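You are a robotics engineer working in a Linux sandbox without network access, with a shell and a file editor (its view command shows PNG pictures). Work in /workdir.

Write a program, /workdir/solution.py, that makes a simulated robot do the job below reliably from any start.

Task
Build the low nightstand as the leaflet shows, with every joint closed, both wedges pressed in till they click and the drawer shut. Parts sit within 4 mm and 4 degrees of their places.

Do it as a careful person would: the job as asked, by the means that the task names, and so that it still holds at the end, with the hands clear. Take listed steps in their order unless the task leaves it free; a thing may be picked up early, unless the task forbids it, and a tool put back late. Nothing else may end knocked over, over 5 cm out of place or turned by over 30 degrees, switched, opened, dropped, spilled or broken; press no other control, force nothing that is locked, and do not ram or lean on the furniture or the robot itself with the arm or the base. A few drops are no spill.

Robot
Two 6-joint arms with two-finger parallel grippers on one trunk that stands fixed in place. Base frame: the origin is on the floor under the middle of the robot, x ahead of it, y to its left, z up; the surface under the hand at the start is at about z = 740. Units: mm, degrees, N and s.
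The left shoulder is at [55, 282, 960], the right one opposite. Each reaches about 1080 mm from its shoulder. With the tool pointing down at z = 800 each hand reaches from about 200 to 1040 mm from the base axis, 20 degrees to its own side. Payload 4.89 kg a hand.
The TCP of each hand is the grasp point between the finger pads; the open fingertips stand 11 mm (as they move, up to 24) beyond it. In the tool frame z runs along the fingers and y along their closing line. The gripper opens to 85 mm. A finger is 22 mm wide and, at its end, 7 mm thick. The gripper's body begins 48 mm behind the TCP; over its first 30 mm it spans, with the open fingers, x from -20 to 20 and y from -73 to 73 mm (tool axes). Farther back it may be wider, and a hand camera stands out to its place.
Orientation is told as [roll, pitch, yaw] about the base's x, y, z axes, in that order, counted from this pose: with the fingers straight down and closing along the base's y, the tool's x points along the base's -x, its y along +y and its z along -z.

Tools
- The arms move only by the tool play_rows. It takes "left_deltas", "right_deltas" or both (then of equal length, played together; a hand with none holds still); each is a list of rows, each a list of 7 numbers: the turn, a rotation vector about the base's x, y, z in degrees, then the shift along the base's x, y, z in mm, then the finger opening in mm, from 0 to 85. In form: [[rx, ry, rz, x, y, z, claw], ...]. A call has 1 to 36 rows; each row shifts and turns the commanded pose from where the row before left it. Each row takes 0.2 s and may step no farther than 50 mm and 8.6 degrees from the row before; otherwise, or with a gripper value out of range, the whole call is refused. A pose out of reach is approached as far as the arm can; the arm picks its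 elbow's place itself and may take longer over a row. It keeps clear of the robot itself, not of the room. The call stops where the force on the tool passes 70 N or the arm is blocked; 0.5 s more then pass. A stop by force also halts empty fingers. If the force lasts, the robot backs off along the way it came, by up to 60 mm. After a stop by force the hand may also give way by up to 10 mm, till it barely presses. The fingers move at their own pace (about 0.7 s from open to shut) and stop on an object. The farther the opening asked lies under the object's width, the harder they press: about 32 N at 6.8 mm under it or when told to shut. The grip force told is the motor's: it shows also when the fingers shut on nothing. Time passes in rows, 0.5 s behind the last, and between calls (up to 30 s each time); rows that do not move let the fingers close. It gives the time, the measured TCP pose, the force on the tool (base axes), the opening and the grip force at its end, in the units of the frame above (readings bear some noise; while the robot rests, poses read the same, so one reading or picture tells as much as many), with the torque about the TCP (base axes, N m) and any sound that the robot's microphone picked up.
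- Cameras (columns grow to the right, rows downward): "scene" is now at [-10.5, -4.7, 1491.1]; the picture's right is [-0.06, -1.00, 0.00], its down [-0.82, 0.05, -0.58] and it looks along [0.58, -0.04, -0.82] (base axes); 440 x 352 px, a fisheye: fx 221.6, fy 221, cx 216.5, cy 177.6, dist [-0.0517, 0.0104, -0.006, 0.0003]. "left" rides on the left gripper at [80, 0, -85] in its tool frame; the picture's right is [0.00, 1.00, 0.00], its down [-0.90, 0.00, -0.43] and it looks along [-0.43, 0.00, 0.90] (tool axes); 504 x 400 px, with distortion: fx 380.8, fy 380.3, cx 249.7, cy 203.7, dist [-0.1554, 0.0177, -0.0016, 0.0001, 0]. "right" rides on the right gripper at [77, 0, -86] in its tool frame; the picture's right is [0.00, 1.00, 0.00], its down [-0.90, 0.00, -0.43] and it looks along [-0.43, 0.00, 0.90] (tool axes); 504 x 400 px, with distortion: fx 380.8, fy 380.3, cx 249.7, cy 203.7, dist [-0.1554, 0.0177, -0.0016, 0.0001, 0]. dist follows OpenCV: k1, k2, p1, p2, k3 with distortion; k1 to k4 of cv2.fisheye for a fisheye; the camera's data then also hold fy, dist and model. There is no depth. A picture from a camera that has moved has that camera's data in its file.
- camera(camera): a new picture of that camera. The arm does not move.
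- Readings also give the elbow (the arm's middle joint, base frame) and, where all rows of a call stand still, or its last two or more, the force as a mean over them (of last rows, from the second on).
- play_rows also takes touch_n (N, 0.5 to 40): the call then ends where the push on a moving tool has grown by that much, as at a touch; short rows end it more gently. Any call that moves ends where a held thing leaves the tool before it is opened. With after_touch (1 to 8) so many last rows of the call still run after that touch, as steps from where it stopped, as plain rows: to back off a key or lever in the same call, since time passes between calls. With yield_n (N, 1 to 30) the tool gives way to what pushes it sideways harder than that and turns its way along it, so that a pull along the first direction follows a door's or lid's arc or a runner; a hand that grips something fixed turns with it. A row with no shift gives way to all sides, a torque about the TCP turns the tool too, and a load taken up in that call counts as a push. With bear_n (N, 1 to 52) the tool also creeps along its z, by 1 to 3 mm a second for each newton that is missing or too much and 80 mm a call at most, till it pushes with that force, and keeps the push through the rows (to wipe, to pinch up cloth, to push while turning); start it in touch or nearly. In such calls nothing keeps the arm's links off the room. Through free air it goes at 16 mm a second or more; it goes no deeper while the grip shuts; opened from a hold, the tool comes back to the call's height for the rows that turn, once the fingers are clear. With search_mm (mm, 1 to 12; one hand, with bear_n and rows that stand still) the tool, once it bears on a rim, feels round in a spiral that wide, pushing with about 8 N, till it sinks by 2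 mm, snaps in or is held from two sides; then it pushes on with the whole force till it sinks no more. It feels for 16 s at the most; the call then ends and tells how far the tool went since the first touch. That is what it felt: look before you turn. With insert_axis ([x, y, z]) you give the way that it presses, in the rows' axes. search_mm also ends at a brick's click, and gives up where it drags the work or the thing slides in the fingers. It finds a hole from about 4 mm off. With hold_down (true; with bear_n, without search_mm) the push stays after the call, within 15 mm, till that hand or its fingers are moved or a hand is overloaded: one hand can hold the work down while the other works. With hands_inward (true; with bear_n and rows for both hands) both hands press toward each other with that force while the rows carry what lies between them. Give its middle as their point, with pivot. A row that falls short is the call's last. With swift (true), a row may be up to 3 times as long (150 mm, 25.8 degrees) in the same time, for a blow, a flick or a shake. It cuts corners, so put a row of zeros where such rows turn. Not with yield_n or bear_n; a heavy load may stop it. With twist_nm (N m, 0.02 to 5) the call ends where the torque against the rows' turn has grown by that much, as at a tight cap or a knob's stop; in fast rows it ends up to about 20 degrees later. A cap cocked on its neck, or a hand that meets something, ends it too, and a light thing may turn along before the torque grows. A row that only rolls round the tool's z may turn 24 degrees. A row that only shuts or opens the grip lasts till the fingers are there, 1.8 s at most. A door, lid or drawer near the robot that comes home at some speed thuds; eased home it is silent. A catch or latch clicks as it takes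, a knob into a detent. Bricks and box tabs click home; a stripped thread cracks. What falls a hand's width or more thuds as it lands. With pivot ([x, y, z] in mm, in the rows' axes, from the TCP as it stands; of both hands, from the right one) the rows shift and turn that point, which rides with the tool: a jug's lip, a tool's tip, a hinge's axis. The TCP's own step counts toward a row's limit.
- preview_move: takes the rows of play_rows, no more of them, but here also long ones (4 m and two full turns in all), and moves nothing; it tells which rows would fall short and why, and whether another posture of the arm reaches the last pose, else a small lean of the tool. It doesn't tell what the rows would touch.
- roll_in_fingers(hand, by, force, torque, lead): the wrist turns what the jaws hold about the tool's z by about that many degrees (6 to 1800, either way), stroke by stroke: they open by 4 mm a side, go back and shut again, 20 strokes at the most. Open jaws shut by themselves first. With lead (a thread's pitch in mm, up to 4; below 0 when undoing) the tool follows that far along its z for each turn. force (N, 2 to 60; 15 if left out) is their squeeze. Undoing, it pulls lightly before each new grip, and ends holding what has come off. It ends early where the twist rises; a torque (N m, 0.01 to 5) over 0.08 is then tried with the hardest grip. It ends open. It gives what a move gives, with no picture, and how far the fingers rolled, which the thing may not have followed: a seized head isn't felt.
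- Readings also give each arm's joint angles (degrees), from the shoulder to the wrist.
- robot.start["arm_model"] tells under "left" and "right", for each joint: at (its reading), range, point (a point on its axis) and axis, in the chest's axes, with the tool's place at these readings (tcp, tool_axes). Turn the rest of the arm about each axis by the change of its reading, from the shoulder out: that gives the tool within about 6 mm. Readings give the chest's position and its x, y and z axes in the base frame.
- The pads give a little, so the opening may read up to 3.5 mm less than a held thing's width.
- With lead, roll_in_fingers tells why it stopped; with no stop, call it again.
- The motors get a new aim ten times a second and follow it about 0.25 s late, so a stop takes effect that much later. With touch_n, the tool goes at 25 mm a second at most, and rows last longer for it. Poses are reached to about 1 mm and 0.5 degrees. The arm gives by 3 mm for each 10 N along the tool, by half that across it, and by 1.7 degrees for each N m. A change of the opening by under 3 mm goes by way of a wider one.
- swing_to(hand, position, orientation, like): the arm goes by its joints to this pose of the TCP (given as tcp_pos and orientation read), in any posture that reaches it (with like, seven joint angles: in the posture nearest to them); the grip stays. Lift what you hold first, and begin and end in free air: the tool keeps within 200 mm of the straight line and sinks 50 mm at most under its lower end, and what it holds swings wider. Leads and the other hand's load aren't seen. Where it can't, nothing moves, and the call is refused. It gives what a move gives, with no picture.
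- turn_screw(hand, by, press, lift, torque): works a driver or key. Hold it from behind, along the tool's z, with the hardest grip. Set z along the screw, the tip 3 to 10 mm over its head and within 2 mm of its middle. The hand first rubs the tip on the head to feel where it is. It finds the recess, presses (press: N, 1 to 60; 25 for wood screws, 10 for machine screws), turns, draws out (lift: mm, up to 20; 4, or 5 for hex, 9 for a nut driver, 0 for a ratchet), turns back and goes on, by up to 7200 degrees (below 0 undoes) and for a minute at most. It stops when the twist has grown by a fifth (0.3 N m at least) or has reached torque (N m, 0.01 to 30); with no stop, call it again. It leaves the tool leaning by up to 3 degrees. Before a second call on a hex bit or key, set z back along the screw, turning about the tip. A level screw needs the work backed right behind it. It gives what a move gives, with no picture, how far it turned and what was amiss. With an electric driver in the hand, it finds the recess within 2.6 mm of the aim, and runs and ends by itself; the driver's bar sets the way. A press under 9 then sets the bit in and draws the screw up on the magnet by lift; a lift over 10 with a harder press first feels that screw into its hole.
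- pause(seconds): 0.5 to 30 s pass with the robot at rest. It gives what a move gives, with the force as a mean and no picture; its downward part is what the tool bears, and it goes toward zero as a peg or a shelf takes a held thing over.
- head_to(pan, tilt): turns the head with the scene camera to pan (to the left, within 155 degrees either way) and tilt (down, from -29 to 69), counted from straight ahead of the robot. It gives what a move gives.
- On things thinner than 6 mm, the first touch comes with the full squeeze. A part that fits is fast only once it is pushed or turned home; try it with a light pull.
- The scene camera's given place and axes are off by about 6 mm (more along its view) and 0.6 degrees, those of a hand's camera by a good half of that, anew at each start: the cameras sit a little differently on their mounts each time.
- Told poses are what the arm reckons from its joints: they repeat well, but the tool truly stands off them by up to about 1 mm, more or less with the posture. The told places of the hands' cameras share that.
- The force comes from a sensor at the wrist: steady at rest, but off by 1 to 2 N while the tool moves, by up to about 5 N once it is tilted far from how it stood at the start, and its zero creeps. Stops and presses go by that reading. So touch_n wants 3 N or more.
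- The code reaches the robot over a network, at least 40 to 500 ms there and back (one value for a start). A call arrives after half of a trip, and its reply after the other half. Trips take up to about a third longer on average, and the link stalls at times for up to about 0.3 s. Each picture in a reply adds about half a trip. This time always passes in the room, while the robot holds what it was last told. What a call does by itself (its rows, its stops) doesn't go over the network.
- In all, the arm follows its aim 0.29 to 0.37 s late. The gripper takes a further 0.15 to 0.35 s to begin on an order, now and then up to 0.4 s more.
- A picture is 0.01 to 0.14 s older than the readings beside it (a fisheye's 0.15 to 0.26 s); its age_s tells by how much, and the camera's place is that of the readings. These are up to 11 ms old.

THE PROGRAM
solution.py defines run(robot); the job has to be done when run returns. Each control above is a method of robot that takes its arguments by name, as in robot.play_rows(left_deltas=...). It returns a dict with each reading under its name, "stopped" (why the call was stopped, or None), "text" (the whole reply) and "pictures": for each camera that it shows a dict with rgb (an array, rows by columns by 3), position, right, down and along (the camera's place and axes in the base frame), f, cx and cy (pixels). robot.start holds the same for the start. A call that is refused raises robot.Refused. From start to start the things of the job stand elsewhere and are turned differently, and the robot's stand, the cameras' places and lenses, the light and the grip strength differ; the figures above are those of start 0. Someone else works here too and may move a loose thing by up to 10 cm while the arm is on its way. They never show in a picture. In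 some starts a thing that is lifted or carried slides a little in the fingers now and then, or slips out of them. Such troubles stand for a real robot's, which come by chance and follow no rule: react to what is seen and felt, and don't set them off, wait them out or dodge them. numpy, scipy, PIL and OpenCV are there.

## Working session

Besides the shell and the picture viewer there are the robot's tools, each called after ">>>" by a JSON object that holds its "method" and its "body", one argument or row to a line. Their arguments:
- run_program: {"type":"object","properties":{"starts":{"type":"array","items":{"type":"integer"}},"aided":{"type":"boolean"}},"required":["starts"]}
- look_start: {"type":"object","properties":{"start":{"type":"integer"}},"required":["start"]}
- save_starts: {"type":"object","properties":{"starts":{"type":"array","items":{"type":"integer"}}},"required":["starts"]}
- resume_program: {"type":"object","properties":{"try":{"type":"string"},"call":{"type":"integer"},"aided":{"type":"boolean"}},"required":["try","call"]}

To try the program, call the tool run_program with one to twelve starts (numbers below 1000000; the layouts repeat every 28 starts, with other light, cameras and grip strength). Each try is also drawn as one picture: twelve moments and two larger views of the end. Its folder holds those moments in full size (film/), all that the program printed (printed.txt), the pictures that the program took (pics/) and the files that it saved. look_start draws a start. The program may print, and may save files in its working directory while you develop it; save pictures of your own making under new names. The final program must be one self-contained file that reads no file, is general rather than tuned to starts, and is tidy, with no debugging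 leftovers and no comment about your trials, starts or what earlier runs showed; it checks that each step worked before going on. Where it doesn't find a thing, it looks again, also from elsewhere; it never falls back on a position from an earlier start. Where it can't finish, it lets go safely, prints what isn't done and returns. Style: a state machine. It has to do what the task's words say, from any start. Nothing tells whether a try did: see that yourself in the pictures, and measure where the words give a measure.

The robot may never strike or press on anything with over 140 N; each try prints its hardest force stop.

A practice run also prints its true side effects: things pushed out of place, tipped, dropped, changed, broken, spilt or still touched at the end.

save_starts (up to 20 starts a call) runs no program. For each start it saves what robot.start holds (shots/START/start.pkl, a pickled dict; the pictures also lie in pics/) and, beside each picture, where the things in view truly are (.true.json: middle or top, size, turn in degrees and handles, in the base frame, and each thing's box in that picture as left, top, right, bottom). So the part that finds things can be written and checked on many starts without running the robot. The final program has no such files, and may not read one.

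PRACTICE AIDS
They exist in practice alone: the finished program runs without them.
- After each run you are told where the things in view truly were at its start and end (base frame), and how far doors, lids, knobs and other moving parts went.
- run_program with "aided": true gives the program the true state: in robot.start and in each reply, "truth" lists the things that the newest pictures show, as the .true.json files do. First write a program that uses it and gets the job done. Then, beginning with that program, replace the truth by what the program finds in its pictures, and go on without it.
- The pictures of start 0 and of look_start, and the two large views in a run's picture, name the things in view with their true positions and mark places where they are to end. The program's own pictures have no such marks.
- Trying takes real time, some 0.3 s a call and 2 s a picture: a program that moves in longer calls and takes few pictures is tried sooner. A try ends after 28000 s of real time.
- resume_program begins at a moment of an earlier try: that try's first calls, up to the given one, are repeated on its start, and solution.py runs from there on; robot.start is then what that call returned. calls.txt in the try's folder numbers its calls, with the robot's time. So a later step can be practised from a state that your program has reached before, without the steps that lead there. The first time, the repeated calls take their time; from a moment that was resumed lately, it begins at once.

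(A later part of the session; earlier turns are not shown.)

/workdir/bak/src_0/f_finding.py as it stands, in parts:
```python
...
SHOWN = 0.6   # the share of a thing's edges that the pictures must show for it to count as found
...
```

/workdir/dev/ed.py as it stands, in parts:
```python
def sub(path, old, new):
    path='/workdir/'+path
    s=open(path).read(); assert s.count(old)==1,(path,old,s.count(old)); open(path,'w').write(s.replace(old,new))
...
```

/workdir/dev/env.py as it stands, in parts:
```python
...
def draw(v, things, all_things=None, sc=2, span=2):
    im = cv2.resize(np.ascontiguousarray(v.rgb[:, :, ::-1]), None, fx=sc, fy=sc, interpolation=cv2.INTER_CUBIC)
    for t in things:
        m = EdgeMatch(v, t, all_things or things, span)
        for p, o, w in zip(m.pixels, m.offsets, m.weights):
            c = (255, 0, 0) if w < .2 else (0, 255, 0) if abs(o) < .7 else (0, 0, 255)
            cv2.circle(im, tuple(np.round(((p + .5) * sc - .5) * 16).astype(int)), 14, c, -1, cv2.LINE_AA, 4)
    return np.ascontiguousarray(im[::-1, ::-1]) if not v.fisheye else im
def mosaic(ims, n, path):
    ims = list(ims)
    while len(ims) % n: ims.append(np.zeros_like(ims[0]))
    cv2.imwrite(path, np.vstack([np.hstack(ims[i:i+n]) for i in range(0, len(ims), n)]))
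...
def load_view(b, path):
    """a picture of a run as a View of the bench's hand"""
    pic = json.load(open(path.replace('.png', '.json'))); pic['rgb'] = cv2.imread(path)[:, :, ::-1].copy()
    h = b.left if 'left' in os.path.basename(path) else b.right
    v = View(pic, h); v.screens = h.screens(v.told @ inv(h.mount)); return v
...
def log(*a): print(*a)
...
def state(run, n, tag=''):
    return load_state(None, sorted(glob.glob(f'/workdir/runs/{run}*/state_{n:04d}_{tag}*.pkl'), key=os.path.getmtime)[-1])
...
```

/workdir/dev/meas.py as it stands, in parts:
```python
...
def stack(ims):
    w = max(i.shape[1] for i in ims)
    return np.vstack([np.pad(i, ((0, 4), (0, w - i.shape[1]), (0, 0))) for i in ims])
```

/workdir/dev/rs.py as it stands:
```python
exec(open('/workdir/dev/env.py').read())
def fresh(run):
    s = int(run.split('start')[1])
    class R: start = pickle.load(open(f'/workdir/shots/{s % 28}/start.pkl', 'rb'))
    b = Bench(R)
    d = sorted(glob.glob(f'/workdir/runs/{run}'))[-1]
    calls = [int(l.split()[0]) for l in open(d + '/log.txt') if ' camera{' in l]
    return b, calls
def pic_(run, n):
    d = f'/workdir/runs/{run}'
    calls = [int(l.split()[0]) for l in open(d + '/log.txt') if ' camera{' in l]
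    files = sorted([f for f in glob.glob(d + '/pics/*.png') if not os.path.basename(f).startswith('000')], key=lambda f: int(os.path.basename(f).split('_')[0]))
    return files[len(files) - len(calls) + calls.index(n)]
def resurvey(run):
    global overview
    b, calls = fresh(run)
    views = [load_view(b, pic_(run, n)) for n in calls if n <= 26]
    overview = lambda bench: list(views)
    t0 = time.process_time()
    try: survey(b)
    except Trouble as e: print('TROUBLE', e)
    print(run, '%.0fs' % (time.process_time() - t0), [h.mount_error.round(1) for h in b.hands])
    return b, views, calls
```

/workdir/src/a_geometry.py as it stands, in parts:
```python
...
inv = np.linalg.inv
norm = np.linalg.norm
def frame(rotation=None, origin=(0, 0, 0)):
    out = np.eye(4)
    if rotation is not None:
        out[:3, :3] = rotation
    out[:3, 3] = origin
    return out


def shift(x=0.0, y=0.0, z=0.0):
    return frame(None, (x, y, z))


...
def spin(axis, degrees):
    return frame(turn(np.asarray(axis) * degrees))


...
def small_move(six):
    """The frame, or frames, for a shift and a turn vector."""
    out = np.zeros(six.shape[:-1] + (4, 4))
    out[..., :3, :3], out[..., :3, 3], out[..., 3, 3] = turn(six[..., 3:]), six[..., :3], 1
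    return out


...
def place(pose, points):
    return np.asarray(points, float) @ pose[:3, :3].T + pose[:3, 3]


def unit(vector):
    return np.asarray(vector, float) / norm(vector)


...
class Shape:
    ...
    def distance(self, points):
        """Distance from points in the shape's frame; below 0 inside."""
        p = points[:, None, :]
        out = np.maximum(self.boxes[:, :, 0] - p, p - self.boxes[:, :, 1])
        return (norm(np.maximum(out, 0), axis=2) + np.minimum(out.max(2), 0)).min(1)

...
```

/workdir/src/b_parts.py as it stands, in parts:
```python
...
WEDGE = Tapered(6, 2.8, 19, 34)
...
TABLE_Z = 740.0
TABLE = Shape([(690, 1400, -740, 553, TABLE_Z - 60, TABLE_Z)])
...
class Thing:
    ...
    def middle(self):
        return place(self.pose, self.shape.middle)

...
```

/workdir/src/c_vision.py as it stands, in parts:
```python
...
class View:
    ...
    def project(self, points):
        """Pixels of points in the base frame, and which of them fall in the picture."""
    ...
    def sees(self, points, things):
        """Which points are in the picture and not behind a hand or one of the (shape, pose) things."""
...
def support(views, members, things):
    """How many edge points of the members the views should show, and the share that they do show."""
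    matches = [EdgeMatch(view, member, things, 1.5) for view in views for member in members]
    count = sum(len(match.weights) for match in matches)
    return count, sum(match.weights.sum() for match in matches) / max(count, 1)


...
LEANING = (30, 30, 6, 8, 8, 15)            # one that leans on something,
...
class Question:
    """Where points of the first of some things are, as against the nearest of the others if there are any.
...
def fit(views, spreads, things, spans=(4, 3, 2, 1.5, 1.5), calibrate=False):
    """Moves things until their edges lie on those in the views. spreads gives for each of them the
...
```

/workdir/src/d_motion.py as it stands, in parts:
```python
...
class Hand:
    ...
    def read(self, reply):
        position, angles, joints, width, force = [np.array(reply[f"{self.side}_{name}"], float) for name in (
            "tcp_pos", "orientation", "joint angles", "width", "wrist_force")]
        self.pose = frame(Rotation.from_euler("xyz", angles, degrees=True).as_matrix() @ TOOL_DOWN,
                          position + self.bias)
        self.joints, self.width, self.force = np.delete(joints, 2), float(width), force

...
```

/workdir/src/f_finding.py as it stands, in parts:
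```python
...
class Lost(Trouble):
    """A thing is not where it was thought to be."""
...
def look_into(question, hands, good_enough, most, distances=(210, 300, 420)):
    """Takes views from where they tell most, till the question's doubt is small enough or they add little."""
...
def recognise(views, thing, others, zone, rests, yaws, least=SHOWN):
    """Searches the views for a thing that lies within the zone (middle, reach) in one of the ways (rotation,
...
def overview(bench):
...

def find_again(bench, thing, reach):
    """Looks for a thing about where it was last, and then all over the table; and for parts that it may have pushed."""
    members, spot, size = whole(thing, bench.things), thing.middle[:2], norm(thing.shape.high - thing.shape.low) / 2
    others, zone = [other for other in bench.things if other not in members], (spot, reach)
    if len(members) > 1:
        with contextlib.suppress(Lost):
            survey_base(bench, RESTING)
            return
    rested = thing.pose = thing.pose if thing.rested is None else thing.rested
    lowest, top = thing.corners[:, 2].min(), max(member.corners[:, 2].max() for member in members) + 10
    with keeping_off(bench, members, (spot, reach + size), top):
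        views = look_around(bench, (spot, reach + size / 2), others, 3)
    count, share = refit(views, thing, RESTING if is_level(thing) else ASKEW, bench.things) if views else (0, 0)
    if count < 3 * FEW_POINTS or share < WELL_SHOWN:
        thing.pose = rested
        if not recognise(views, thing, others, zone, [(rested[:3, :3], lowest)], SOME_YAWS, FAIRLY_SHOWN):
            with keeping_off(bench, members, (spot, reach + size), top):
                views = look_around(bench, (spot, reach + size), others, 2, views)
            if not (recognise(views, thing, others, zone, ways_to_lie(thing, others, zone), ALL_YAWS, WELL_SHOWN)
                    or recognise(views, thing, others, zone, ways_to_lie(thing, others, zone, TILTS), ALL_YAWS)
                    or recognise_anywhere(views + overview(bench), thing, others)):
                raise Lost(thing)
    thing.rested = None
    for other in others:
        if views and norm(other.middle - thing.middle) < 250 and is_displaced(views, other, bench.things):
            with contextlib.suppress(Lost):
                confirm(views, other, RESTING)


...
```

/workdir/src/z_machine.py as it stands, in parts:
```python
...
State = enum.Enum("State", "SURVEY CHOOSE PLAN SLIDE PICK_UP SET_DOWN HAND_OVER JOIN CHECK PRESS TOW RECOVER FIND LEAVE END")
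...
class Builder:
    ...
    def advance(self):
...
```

View /tmp/a.png

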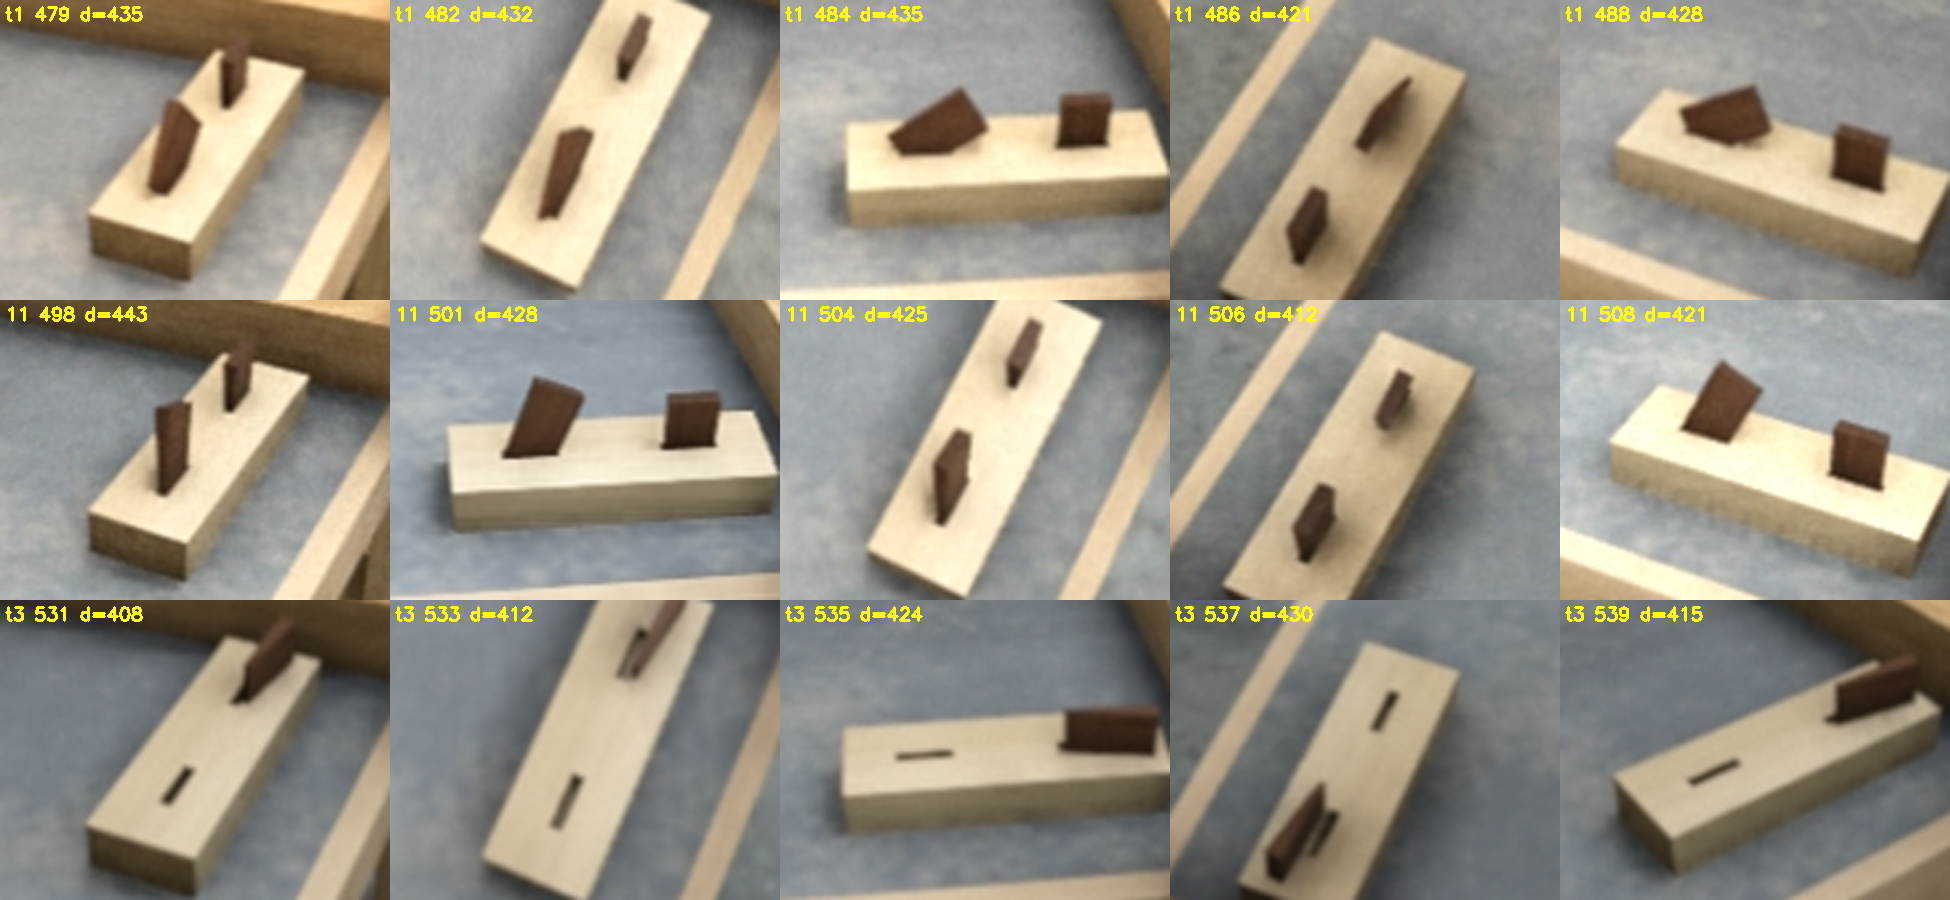

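```bash
cd /workdir; cp -r src bak/src_9; cat > /tmp/w2.py <<'E'
exec(open('/workdir/dev/rs.py').read())
def walnut(view):
    shade, warmth, green = np.moveaxis(view.tones - np.median(view.tones, (0, 1)), 2, 0)
    around = cv2.morphologyEx(view.tones[...,0], cv2.MORPH_CLOSE, np.ones((51, 51)))
    return around - view.tones[...,0], view.tones[...,1], view.tones[...,2]
ims=[]
for run,n0,n1 in (('039_start1',476,492),('039_start11',496,512),('039_start3',529,545)):
    calls=[int(l.split()[0]) for l in open(f'/workdir/runs/{run}/log.txt') if ' camera{' in l]
    B=state(run,n0,'FIND'); b=B.bench
    for n in [c for c in calls if n0<c<n1][1:3]:
        v=load_view(b,pic_(run,n))
        a,w,g=walnut(v)
        m=np.clip((a-0.3)/0.25,0,1)*np.clip((w-0.1)/0.15,0,1)*np.clip(-(g+0.01)/0.04,0,1)
        ims+= [v.rgb[::-1,::-1,::-1], cv2.cvtColor((m[::-1,::-1]*255).astype(np.uint8),cv2.COLOR_GRAY2BGR)]
        for name,p in (('wedge',[753,-140,773.]),('table',[790,-60,740.]),('block',[753,-110,760.]),('base',[830,-260,778.])):
            x,y=v.project(np.array([p]))[0][0].round().astype(int)
            if 0<=x<504 and 0<=y<400: print(run,n,name,v.rgb[y,x],'%.2f %.2f %.2f'%(a[y,x],w[y,x],g[y,x]))
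mosaic(ims,4,'/tmp/a.png')
E
python /tmp/w2.py; sed -n 95,200p src/a_geometry.py
```

```text
039_start1 482 wedge [117  86  73] 0.71 0.39 -0.04
039_start1 482 table [179 173 164] 0.13 0.08 0.01
039_start1 482 block [253 233 194] 0.03 0.27 0.03
039_start1 482 base [239 186 116] 0.03 0.70 0.06
039_start1 484 wedge [81 54 34] 1.01 0.60 -0.01
039_start1 484 table [255 243 196] 0.00 0.27 0.05
039_start1 484 block [255 248 207] 0.00 0.22 0.05
039_start1 484 base [43 40 33] 0.87 0.13 0.02
039_start11 501 wedge [72 49 34] 0.90 0.50 -0.02
039_start11 501 table [239 224 195] 0.00 0.20 0.03
039_start11 501 block [241 229 200] 0.00 0.19 0.03
039_start11 501 base [231 189 125] 0.00 0.58 0.06
039_start11 504 wedge [119  96  82] 0.68 0.33 -0.02
039_start11 504 table [173 173 170] 0.10 0.02 0.00
039_start11 504 block [255 244 209] 0.00 0.21 0.04
039_start11 504 base [243 190 122] 0.03 0.67 0.05
039_start3 533 wedge [158 142 118] 0.27 0.27 0.02
039_start3 533 table [133 136 135] 0.13 -0.01 0.01
039_start3 533 block [219 202 171] 0.00 0.25 0.03
039_start3 533 base [199 153  98] 0.03 0.66 0.05
039_start3 535 wedge [63 45 33] 0.82 0.39 -0.02
039_start3 535 table [219 200 168] 0.00 0.26 0.03
039_start3 535 block [217 199 169] 0.01 0.25 0.03
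039_start3 535 base [195 149  93] 0.04 0.68 0.05
    x = unit(np.asarray(camera_side, float) - z * np.dot(camera_side, z))
    return frame(np.column_stack([x, np.cross(z, x), z]), origin)


# ---------------------------------------------------------------------------
# Shapes: boxes (x0, x1, y0, y1, z0, z1) with boxes cut out of them
# ---------------------------------------------------------------------------
class Shape:
    def __init__(self, solids, cuts=()):
        self.solids = np.sort(np.reshape(np.array(solids, float), (-1, 3, 2)), 2)
        self.cuts = np.sort(np.reshape(np.array(cuts, float), (-1, 3, 2)), 2)
        self.lines = [np.unique(np.concatenate([self.solids, self.cuts])[:, a]) for a in range(3)]
        self.boxes = self._merge(self._cells()) if len(cuts) else self.solids
        self.low, self.high = self.boxes[:, :, 0].min(0), self.boxes[:, :, 1].max(0)
        self.middle = (self.low + self.high) / 2
        self.corners = np.array([c for box in self.boxes for c in itertools.product(*box)])
        volumes = np.diff(self.boxes).prod((1, 2))
        self.volume, self.centroid = volumes.sum(), np.average(self.boxes.mean(2), 0, volumes)

    def _cells(self):
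        """Which cells of the grid of all box faces are filled."""
        middles = np.stack(np.meshgrid(*[(g[1:] + g[:-1]) / 2 for g in self.lines], indexing="ij"), -1)

        def within(boxes):
            cell = middles[..., None, :]
            return ((cell > boxes[:, :, 0]) & (cell < boxes[:, :, 1])).all(-1).any(-1)

        return within(self.solids) & ~within(self.cuts)

    def _merge(self, left):
        boxes = []
        while left.any():
            low = np.argwhere(left)[0]
            high = low + 1
            for axis in (2, 1, 0):
                while high[axis] < left.shape[axis]:
                    high[axis] += 1
                    if not left[tuple(map(slice, low, high))].all():
                        high[axis] -= 1
                        break
            left[tuple(map(slice, low, high))] = False
            boxes.append([(self.lines[a][low[a]], self.lines[a][high[a]]) for a in range(3)])
        return np.array(boxes)

    def edges(self):
        filled, edges = np.pad(self._cells(), 1), []
        for a in range(3):
            b, c = (a + 1) % 3, (a + 2) % 3
            cells = np.transpose(filled, (a, b, c)).astype(int)
            around = cells[:, 1:, 1:] + cells[:, :-1, 1:] + cells[:, 1:, :-1] + cells[:, :-1, :-1]
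            for j, k in np.ndindex(around.shape[1:]):
                steps = np.diff(around[:, j, k] % 2)
                for first, last in zip(np.flatnonzero(steps > 0), np.flatnonzero(steps < 0)):
                    edge = np.zeros((2, 3))
                    edge[:, a] = self.lines[a][[first, last]]
                    edge[:, b], edge[:, c] = self.lines[b][j], self.lines[c][k]
                    edges.append(edge)
        return np.array(edges)

    def rests(self):
        """The ways to lie on a level surface: (rotation, degrees of tilt that it takes to topple)."""
        rests = []
        for plane in np.unique(ConvexHull(self.corners).equations.round(5), axis=0):
            rotation = Rotation.align_vectors([-Z], [plane[:3]])[0].as_matrix()
            corners = (self.corners - self.centroid) @ rotation.T
            height = -corners[:, 2].min()
            foot = ConvexHull(corners[corners[:, 2] < 0.1 - height, :2])
            steadiness = np.degrees(np.arctan2(-foot.equations[:, 2].max(), height))
            if steadiness > 4:
                rests.append((rotation, steadiness))
        return sorted(rests, key=lambda rest: -rest[1])

    def lying(self, rotation, spot):
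        """The pose, so turned, that has its centroid over the spot and its lowest point at the spot's height."""
        pose = frame(rotation, spot - rotation @ self.centroid)
        pose[2, 3] = spot[2] - (self.corners @ rotation[2]).min()
        return pose

    def edge_points(self, spacing, margin=1.0):
        """Points along all edges, with the edges' directions and numbers."""
        points, directions, numbers = [], [], []
        for start, end in self.edges:
            length = norm(end - start)
            if length > 2 * margin + 1:
                count = max(1, round((length - 2 * margin) / spacing))
                along = margin + (np.arange(count) + 0.5) * (length - 2 * margin) / count
                points.append(start + np.outer(along / length, end - start))
                directions.append(np.tile((end - start) / length, (count, 1)))
                numbers += [len(points)] * count
        return np.concatenate(points), np.concatenate(directions), np.array(numbers)

    def distance(self, points):
        """Distance from points in the shape's frame; below 0 inside."""
        p = points[:, None, :]
        out = np.maximum(self.boxes[:, :, 0] - p, p - self.boxes[:, :, 1])
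        return (norm(np.maximum(out, 0), axis=2) + np.minimum(out.max(2), 0)).min(1)

    def hides(self, eye, points):
        """Which points lie behind the shape, seen from the eye (all in the shape's frame)."""
        rays = points - eye
        rays[np.abs(rays) < 1e-9] = 1e-9
        cuts = (self.boxes - eye[:, None])[None] / rays[:, None, :, None]
        enter = np.minimum(cuts[..., 0], cuts[..., 1]).max(2)
        leave = np.maximum(cuts[..., 0], cuts[..., 1]).min(2)
```

View /tmp/a.png

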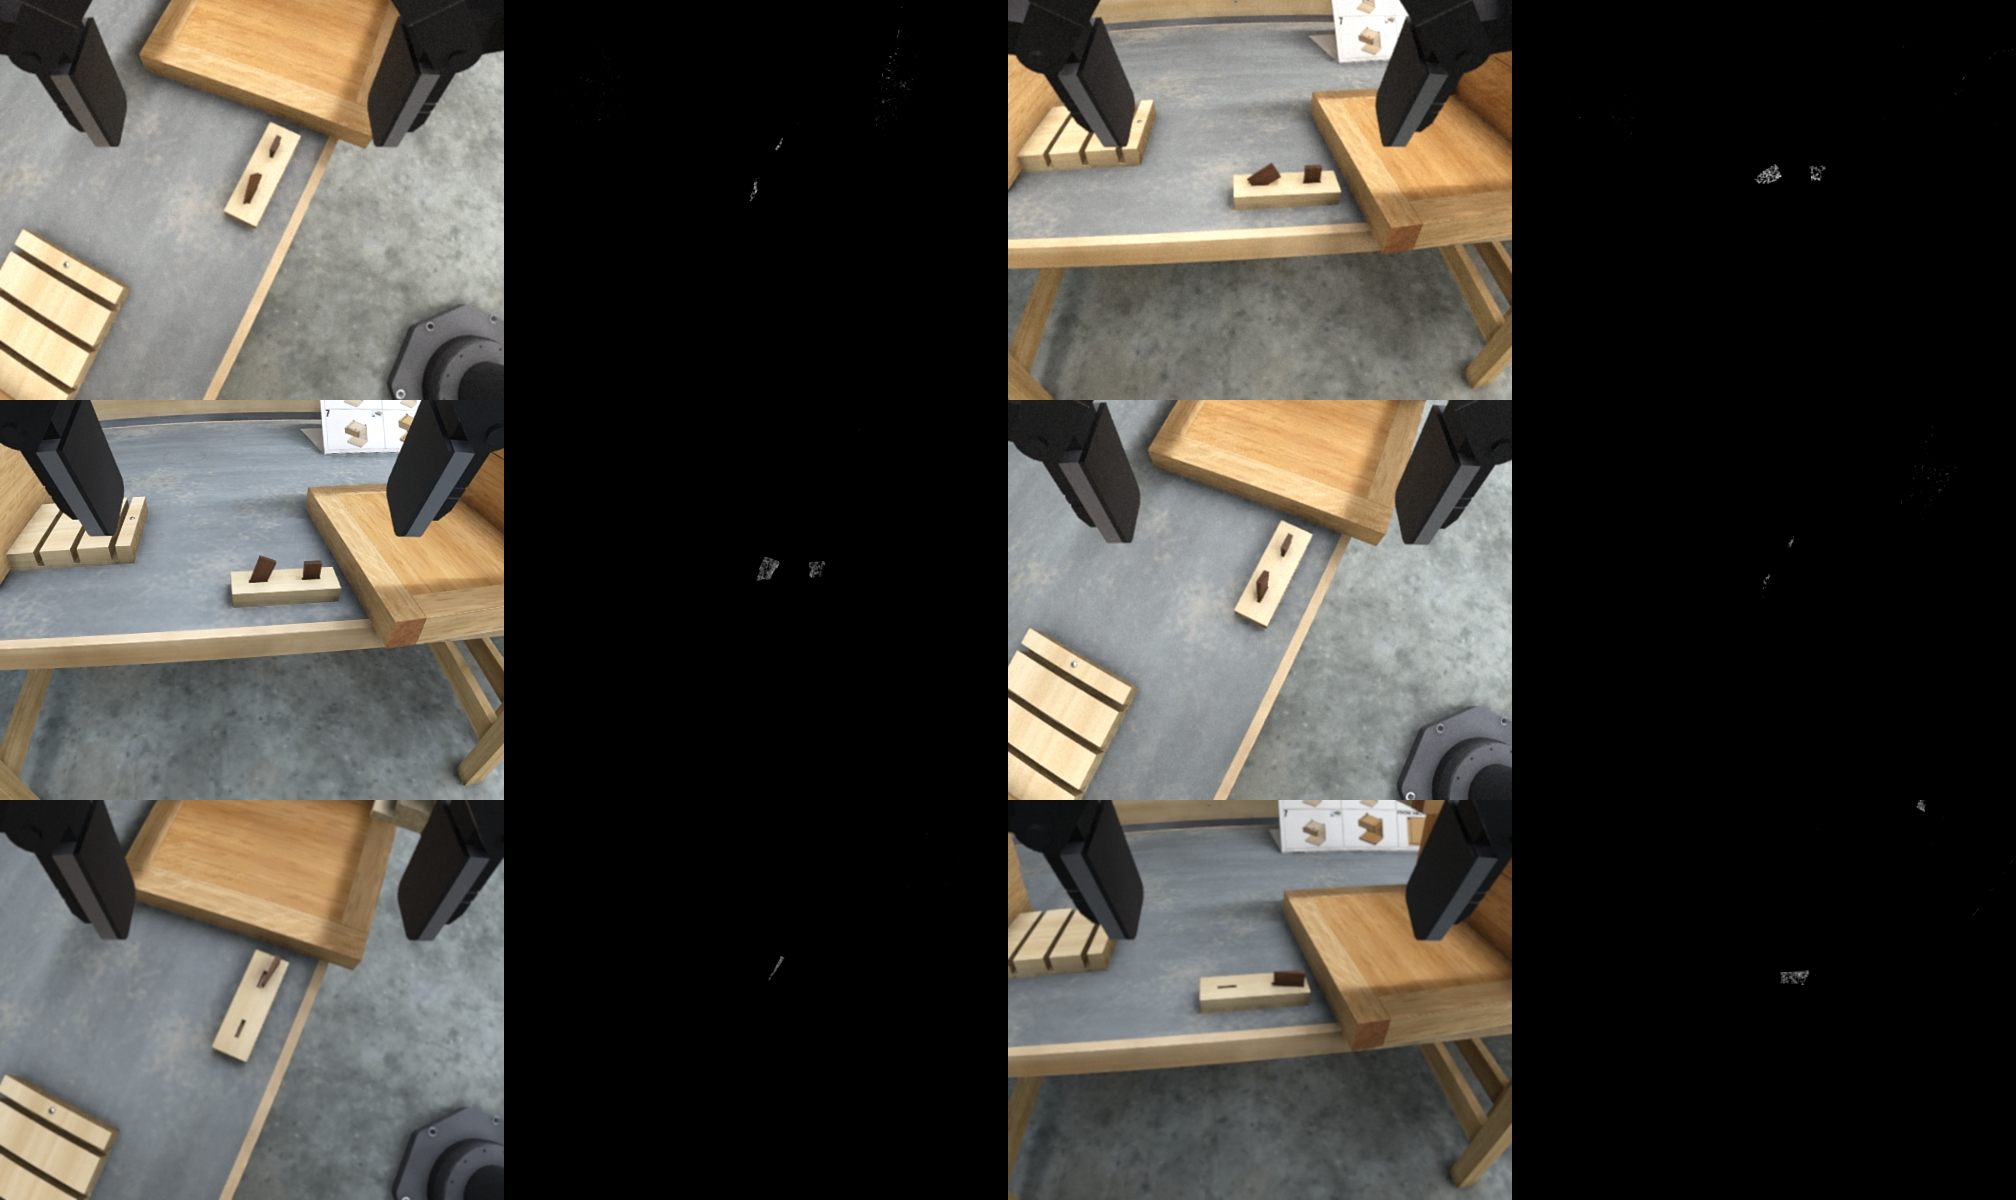

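```bash
cd /workdir; cat dev/ed.py; sed -n 200,281p src/a_geometry.py; python - <<'E'
exec(open('dev/ed.py').read())
p='src/f_finding.py'; s=open(p).read()
new='''def walnut_map(view):
    """How much each pixel looks like the dark, reddish wood of the wedges."""
    shade, warmth, green = np.moveaxis(view.tones, 2, 0)
    darkness = cv2.morphologyEx(shade, cv2.MORPH_CLOSE, np.ones((51, 51))) - shade
    redness = cv2.GaussianBlur(0.09 * warmth - green, (0, 0), 1.0)
    return np.clip((darkness - 0.25) / 0.2, 0, 1) * np.clip((redness - np.median(redness) - 0.02) / 0.025, 0, 1)


def looked_up(view, image, points):
    """The values of an image of the view at points; 0 for those outside of it."""
    pixels, inside = view.project(points)
    columns, rows = np.moveaxis(np.where(inside[..., None], pixels + 0.5, 0).astype(int), -1, 0)
    return image[rows, columns] * inside


def walnut_spot(views, others):
    """The place where the views agree best on walnut that belongs to none of the others; None if there is none."""
    grid = np.mgrid[TABLE.low[0]:1200:4, TABLE.low[1]:TABLE.high[1]:4, TABLE_Z + 2:TABLE_Z + 70:4].reshape(3, -1).T
    shown = np.array([looked_up(view, cv2.dilate(cv2.blur(walnut_map(view), (3, 3)), np.ones((3, 3))), grid) for view in views])
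    likely = (shown > 0.4).sum(0) > 1
    grid, shown = grid[likely], shown[:, likely]
    seen = np.array([view.sees(grid, [(other.shape, other.pose) for other in others]) for view in views])
    merits = ((shown - 0.3) * seen).sum(0)
    for other in others:
        merits[other.shape.distance(place(inv(other.pose), grid)) < (9 if other.shape is WEDGE else 0)] = 0
    if not np.any(merits > 0.9):
        return None
    return grid[(norm(grid - grid[merits.argmax()], axis=1) < 30) & (merits > 0.7 * merits.max())].mean(0)


def match_silhouette(views, wedge, spot, others):
    """Gives a wedge the pose near the spot in which it covers the most walnut and the least else in the views."""
    random, maps = np.random.default_rng(0), [cv2.GaussianBlur(walnut_map(view), (0, 0), 0.8) for view in views]
    points, areas = WEDGE.patches(5)
    poses = np.array([frame(rotation, spot - rotation @ WEDGE.middle) for rotation in Rotation.random(1500, 0).as_matrix()])
    for scatter in (5, 4, 3, 2, 1.5, 1, 0.7, 0.5):
        turns = poses[:, :3, :3].swapaxes(1, 2)
        places, scores = points @ turns + poses[:, None, :3, 3], np.zeros(len(poses))
        bare = places[..., 2] > TABLE_Z
        for other in [other for other in others if other.shape.distance(place(inv(other.pose), [spot]))[0] < 30]:
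            bare &= other.shape.distance(place(inv(other.pose), places.reshape(-1, 3))).reshape(bare.shape) > 0
        for view, image in zip(views, maps):
            if view.sees(spot[None], [(other.shape, other.pose) for other in others])[0]:
                facing = np.maximum(areas @ turns @ unit(view.pose[:3, 3] - spot), 0)
                scores += ((looked_up(view, image, places) - 0.45) * facing * bare).sum(1)
        best = poses[np.argsort(-scores)[:60]] @ shift(*WEDGE.middle)
        moves = small_move(random.normal(0, scatter, (20, len(best), 6)).reshape(-1, 6) * (0.5, 0.5, 0.5, 2, 2, 2))
        poses = np.concatenate([best, np.tile(best, (20, 1, 1)) @ moves]) @ shift(*-WEDGE.middle)
    wedge.pose = poses[0]


def find_wedge(bench, wedge, others, views):
    """Finds a wedge, however it lies, by its colour; its edges then tell from close by which end is which."""
    spot = walnut_spot(views, others)
    if spot is None:
        views = views + overview(bench)
        spot = walnut_spot(views, others)
    if spot is None:
        raise Lost(wedge)
    match_silhouette(views, wedge, spot, others)
    views += look_into(Question({wedge: LEANING}, bench.things, wedge.corners), bench.hands, 0, 3, (190, 250))
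    match_silhouette(views, wedge, wedge.middle, others)
    fits = []
    for pose in (wedge.pose, wedge.pose @ shift(z=WEDGE.high[2]) @ spin(X, 180)):
        wedge.pose = pose
        for _ in range(2):
            fit(views, {wedge: (3, 3, 3, 6, 6, 6)}, bench.things, (3, 2, 1.5, 1.5))
        fits.append((support(views, [wedge], bench.things)[1], wedge.pose))
    share, wedge.pose = max(fits, key=lambda found: found[0])
    if share < SHOWN:
        raise Lost(wedge)


def find_again('''
s=s.replace('def find_again(',new,1)
s=s.replace('''        thing.pose = rested
        if not recognise(''','''        thing.pose = rested
        if thing.shape is WEDGE:
            find_wedge(bench, thing, others, views)
        elif not recognise(''',1)
open(p,'w').write(s)
E
```

```text
def sub(path, old, new):
    path='/workdir/'+path
    s=open(path).read(); assert s.count(old)==1,(path,old,s.count(old)); open(path,'w').write(s.replace(old,new))
def between(path, a, b, new):
    path='/workdir/'+path
    s=open(path).read(); i=s.index(a); j=s.index(b,i) if b else len(s); open(path,'w').write(s[:i]+new+s[j:])
        leave = np.maximum(cuts[..., 0], cuts[..., 1]).min(2)
        length = norm(rays, axis=1)[:, None]
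        return (((np.minimum(leave, 1) - enter) * length > 0.05) & (leave > 0)
                & ((1 - enter) * length > 0.6)).any(1)


class Tapered(Shape):
    """An upright plate that gets thinner along x from its top down to its foot."""

    def __init__(self, top, foot, width, height):
        super().__init__([(-across / 2, across / 2, -width / 2, width / 2, z, z + height / 3)
                          for across, z in np.linspace((foot, 0), (top, height), 3, False)])
        rings = np.array([[(x * across / 2, y * width / 2, z) for x, y in ((-1, -1), (1, -1), (1, 1), (-1, 1))]
                          for across, z in ((foot, 0), (top, height))])
        self.edges = np.vstack([rings.swapaxes(0, 1), *np.stack([rings, np.roll(rings, 1, 1)], 2)])


def mirrored(boxes):
    return [(x0, x1, -y1, -y0, z0, z1) for x0, x1, y0, y1, z0, z1 in boxes]


class Solids:
    """Boxes with rounded edges, for collision checks. A leading array axis may count poses."""

    def __init__(self, centres, axes, halves, radii):
        count = centres.shape[:-1]
        self.centres, self.axes = centres, np.broadcast_to(axes, count + (3, 3))
        self.halves, self.radii = np.broadcast_to(halves, count + (3,)), np.broadcast_to(radii, count)

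    @classmethod
    def of(cls, shape, poses):
        rotations = poses[..., None, :3, :3]
        centres = (rotations @ shape.boxes.mean(2)[..., None])[..., 0] + poses[..., None, :3, 3]
        return cls(centres, rotations, np.diff(shape.boxes)[..., 0] / 2, 0.0)

    @classmethod
    def rods(cls, starts, ends, radii):
        length = norm(ends - starts, axis=-1, keepdims=True)
        z = (ends - starts) / length
        x = np.cross(z, [0.31, 0.57, 0.76])
        x /= norm(x, axis=-1, keepdims=True)
        return cls((starts + ends) / 2, np.stack([x, np.cross(z, x), z], -1), length * Z / 2, np.array(radii))

    @classmethod
    def joined(cls, groups):
        axis = groups[0].radii.ndim - 1
        return cls(*[np.concatenate([getattr(group, name) for group in groups], axis)
                     for name in ("centres", "axes", "halves", "radii")])

    def over(self, count):
        """The arrays with a leading axis of so many poses."""
        size = (count, self.radii.shape[-1])
        return [np.broadcast_to(a, size + tail) for a, tail in
                ((self.centres, (3,)), (self.axes, (3, 3)), (self.halves, (3,)), (self.radii, ()))]

    def clearance(self, other, cap):
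        """For each pose the least gap to the other solids (by separating axes), up to the cap."""
        count = len(self.centres) if self.radii.ndim > 1 else 1
        arrays = self.over(count) + other.over(count)
        return np.concatenate([self._gaps(*[array[first:first + 100] for array in arrays], cap)
                               for first in range(0, count, 100)] or [[]])

    @staticmethod
    def _gaps(ca, ra, ha, sa, cb, rb, hb, sb, cap):
        """Takes the centres, axes, halves and radii of the solids a and b."""
        local = ((ca @ rb.swapaxes(1, 2).reshape(len(ca), 3, -1)).reshape(*sa.shape, -1, 3)
                 - np.einsum("njk,njkl->njl", cb, rb)[:, None])
        beyond = np.maximum(np.abs(local) - hb[:, None], 0)
        rough = np.sqrt(np.einsum("nijk,nijk->nij", beyond, beyond)) - (norm(ha, axis=-1) + sa)[:, :, None] - sb[:, None]
        n, i, j = np.nonzero(rough < cap)
        out = np.full(len(ca), float(cap))
        if len(n):
            a, b = ra[n, i].swapaxes(1, 2), rb[n, j].swapaxes(1, 2)
            apart = ca[n, i] - cb[n, j]
            outside = (beyond[n, i, j] * np.sign(local[n, i, j]))[:, None]
            ways = np.concatenate([a, b, np.cross(a[:, :, None], b[:, None]).reshape(-1, 9, 3), outside @ b], 1)
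            length = norm(ways, axis=2, keepdims=True)
            ways = np.where(length > 1e-6, ways / np.maximum(length, 1e-6), a[:, :1])
            gaps = (np.abs(ways @ apart[..., None]) - np.abs(ways @ ra[n, i]) @ ha[n, i, :, None]
                    - np.abs(ways @ rb[n, j]) @ hb[n, j, :, None])
            np.minimum.at(out, n, gaps.max((1, 2)) - sa[n, i] - sb[n, j])
        return out
```

```bash
cd /workdir; python - <<'E'
exec(open('dev/ed.py').read())
sub('src/a_geometry.py','''        self.edges = np.vstack([rings.swapaxes(0, 1), *np.stack([rings, np.roll(rings, 1, 1)], 2)])
''','''        self.edges = np.vstack([rings.swapaxes(0, 1), *np.stack([rings, np.roll(rings, 1, 1)], 2)])
        self.faces = [rings[0, ::-1], rings[1], *np.stack([rings[0], *np.roll(rings, -1, 1), rings[1]], 1)]

    def patches(self, count):
        """Points spread over the faces, and for each the outward normal times the area that it stands for."""
        shares = list(itertools.product((np.arange(count) + 0.5) / count, repeat=2))
        points = [(1 - v) * (a + u * (b - a)) + v * (d + u * (c - d)) for a, b, c, d in self.faces for u, v in shares]
        areas = [np.cross(c - a, d - b) / 2 / len(shares) for a, b, c, d in self.faces for _ in shares]
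        return np.array(points), np.array(areas)
''')
E
cat > /tmp/w3.py <<'E'
exec(open('/workdir/dev/rs.py').read())
ims=[]
p,a=WEDGE.patches(5); print(((p-WEDGE.middle)*a).sum(1).min())
for run,n0,n1 in (('039_start1',476,486),('039_start11',496,505),('039_start3',529,536),('039_start0',387,397)):
    calls=[int(l.split()[0]) for l in open(f'/workdir/runs/{run}/log.txt') if ' camera{' in l]
    B=state(run,n0,'FIND'); b=B.bench; th=list(B.missing)[0]
    allv=[load_view(b,pic_(run,n)) for n in calls if n0<n<n0+14][:5]
    views=allv[:3]
    look_into=lambda *a: allv[3:]
    t0=time.process_time()
    others=[t for t in b.things if t is not th]
    print(walnut_spot(views,others))
    try: find_wedge(b,th,others,views)
    except Trouble as e: print(e)
    print(run, th.middle.round(1), 'z', th.pose[:3,2], 'x', th.pose[:3,0], support(allv,[th],b.things), '%.1fs'%(time.process_time()-t0))
    for v in allv:
        im=draw(v,[th],b.things,sc=5)[::-1,::-1].copy(); q=v.project(th.middle[None])[0][0]*5
        ims.append(cv2.getRectSubPix(im,(300,260),tuple(map(float,q)))[::-1,::-1])
    while len(ims)%5: ims.append(ims[0]*0)
    B.missing={}; B.state=State.CHOOSE; th.rested=None; t0=time.process_time()
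    B.advance(); B.advance(); print(B.state, getattr(B.step,'station',None) is not None, getattr(B.step,'by',None), '%.1fs'%(time.process_time()-t0))
mosaic(ims,5,'/tmp/a.png')
E
python /tmp/w3.py
```

```text
36.175999999999995
[753.41 -83.29 764.59]
039_start1 [755.3 -86.3 767.5] z [ 0.1  -0.81  0.58] x [ 0.97 -0.04 -0.23] (59, np.float64(0.7714030781504286)) 4.0s
PLAN: there is no way to get the wedge to its place
State.RECOVER False None 15.8s
[752.78 -77.91 764.78]
039_start11 [754.6 -84.1 771. ] z [-0.22  0.37 -0.9 ] x [ 0.98  0.08 -0.2 ] (48, np.float64(0.7537190052250278)) 3.8s
State.PICK_UP True None 7.6s
[ 746. -140.  762.]
039_start3 [ 746.8 -149.2  770.3] z [-0.12 -0.99  0.03] x [-0.99  0.12  0.11] (49, np.float64(0.7065307177222147)) 3.3s
State.PICK_UP True None 7.1s
[757. -59. 762.]
039_start0 [758.7 -65.8 767.5] z [-0.04 -0.42  0.91] x [0.99 0.12 0.1 ] (36, np.float64(0.6505018106744277)) 3.7s
State.PICK_UP False None 1.3s
```

View /tmp/a.png

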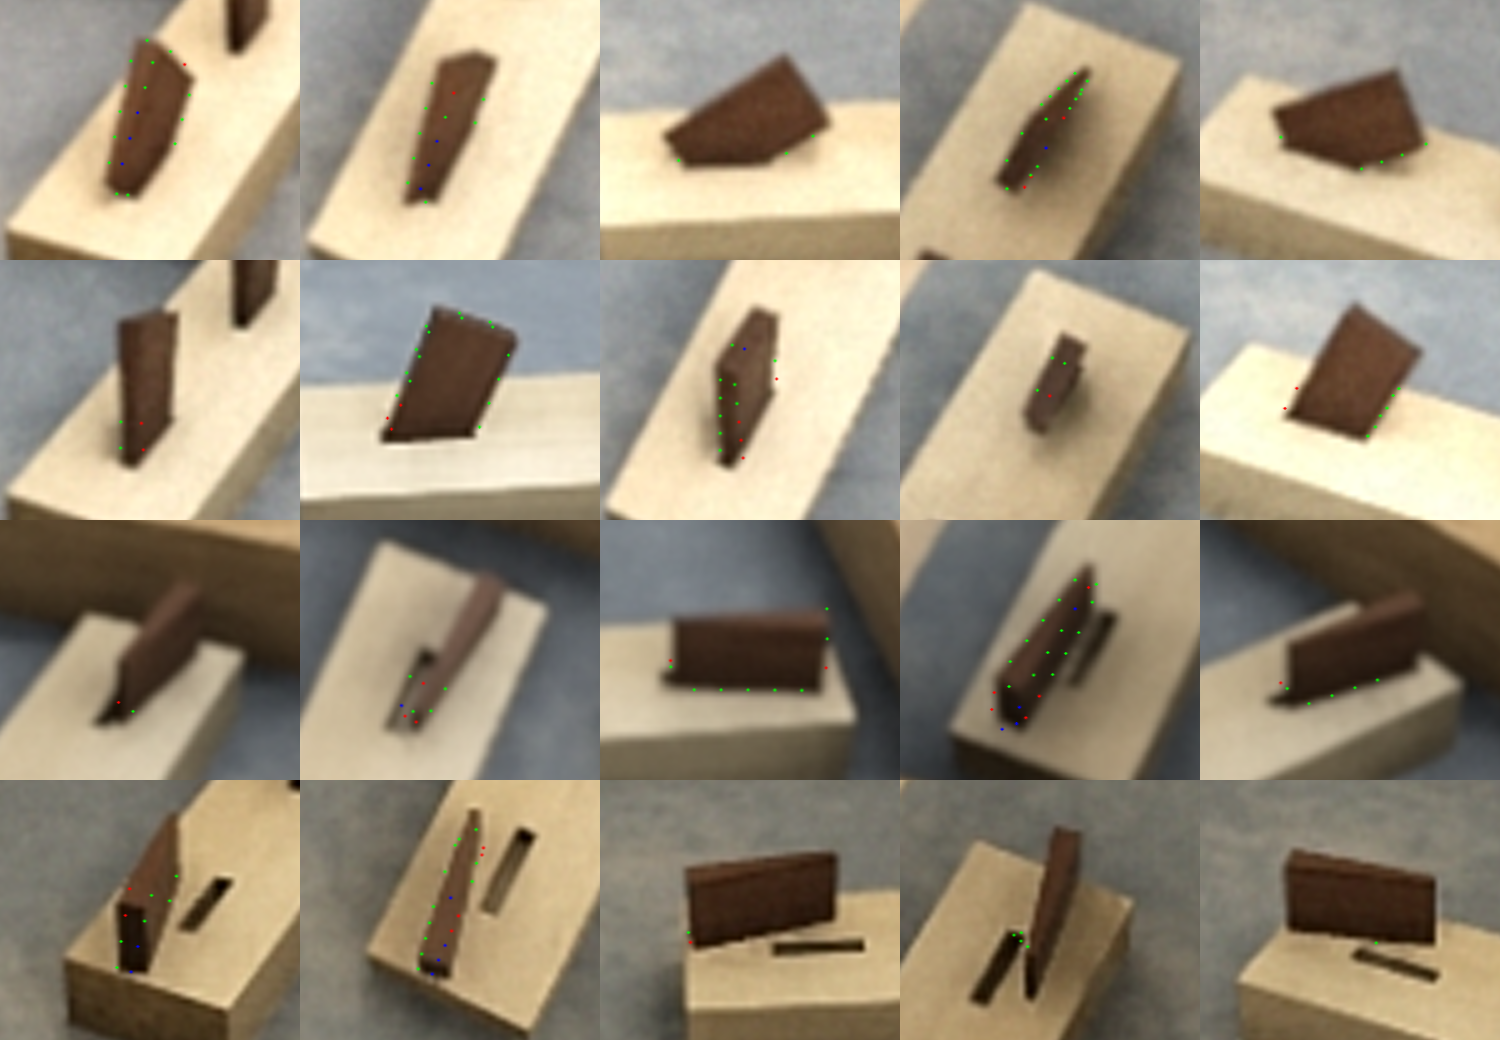

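```bash
cd /workdir; grep -n "def screens" -A10 src/d_motion.py; sed -i 's/^    allv=\[load_view/    for h in b.hands: h.width=85\n    allv=[load_view/' /tmp/w3.py; python /tmp/w3.py
```

```text
171:    def screens(self, tool=None):
172-        """The hand, and the arm as it stands, as (shape, pose) things that hide others."""
173-        screens = [(hand_shape(round(self.width), 2.0), self.pose if tool is None else tool)]
174-        if tool is None:
175-            links = Solids.joined(self.arm.links(self.joints[None]))
176-            screens += [(CAMERA_SHAPE, self.pose)] + [
177-                (Shape([np.outer(half + radius, (-1, 1))]), frame(axes, centre))
178-                for centre, axes, half, radius in zip(*[column[0, 2:] for column in links.over(1)])]
179-        return screens
180-
181-    def space(self, opening=None, without=()):
36.175999999999995
[755.53 -87.4  771.02]
039_start1 [755.2 -85.7 767.3] z [ 0.09 -0.83  0.55] x [-0.97  0.05  0.23] (94, np.float64(0.7287624670435843)) 4.4s
PLAN: there is no way to get the wedge to its place
State.RECOVER False None 14.5s
[755.39 -84.87 774.32]
039_start11 [754.8 -83.6 769.9] z [ 0.2  -0.39  0.9 ] x [ 0.98  0.07 -0.19] (85, np.float64(0.7726662205229978)) 4.0s
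State.PICK_UP False None 1.1s
[ 744.86 -151.83  770.84]
039_start3 [ 745.6 -150.9  767.6] z [-0.12 -0.98  0.15] x [ 0.99 -0.13 -0.01] (81, np.float64(0.5499722774972363)) 4.1s
PLAN: there is no way to get the wedge to its place
State.RECOVER False None 16.5s
[757.9  -65.98 771.58]
039_start0 [759.2 -69.  769.8] z [-0.2   0.98 -0.01] x [0.98 0.2  0.02] (104, np.float64(0.8087386251411495)) 4.1s
State.PICK_UP False None 1.3s
```

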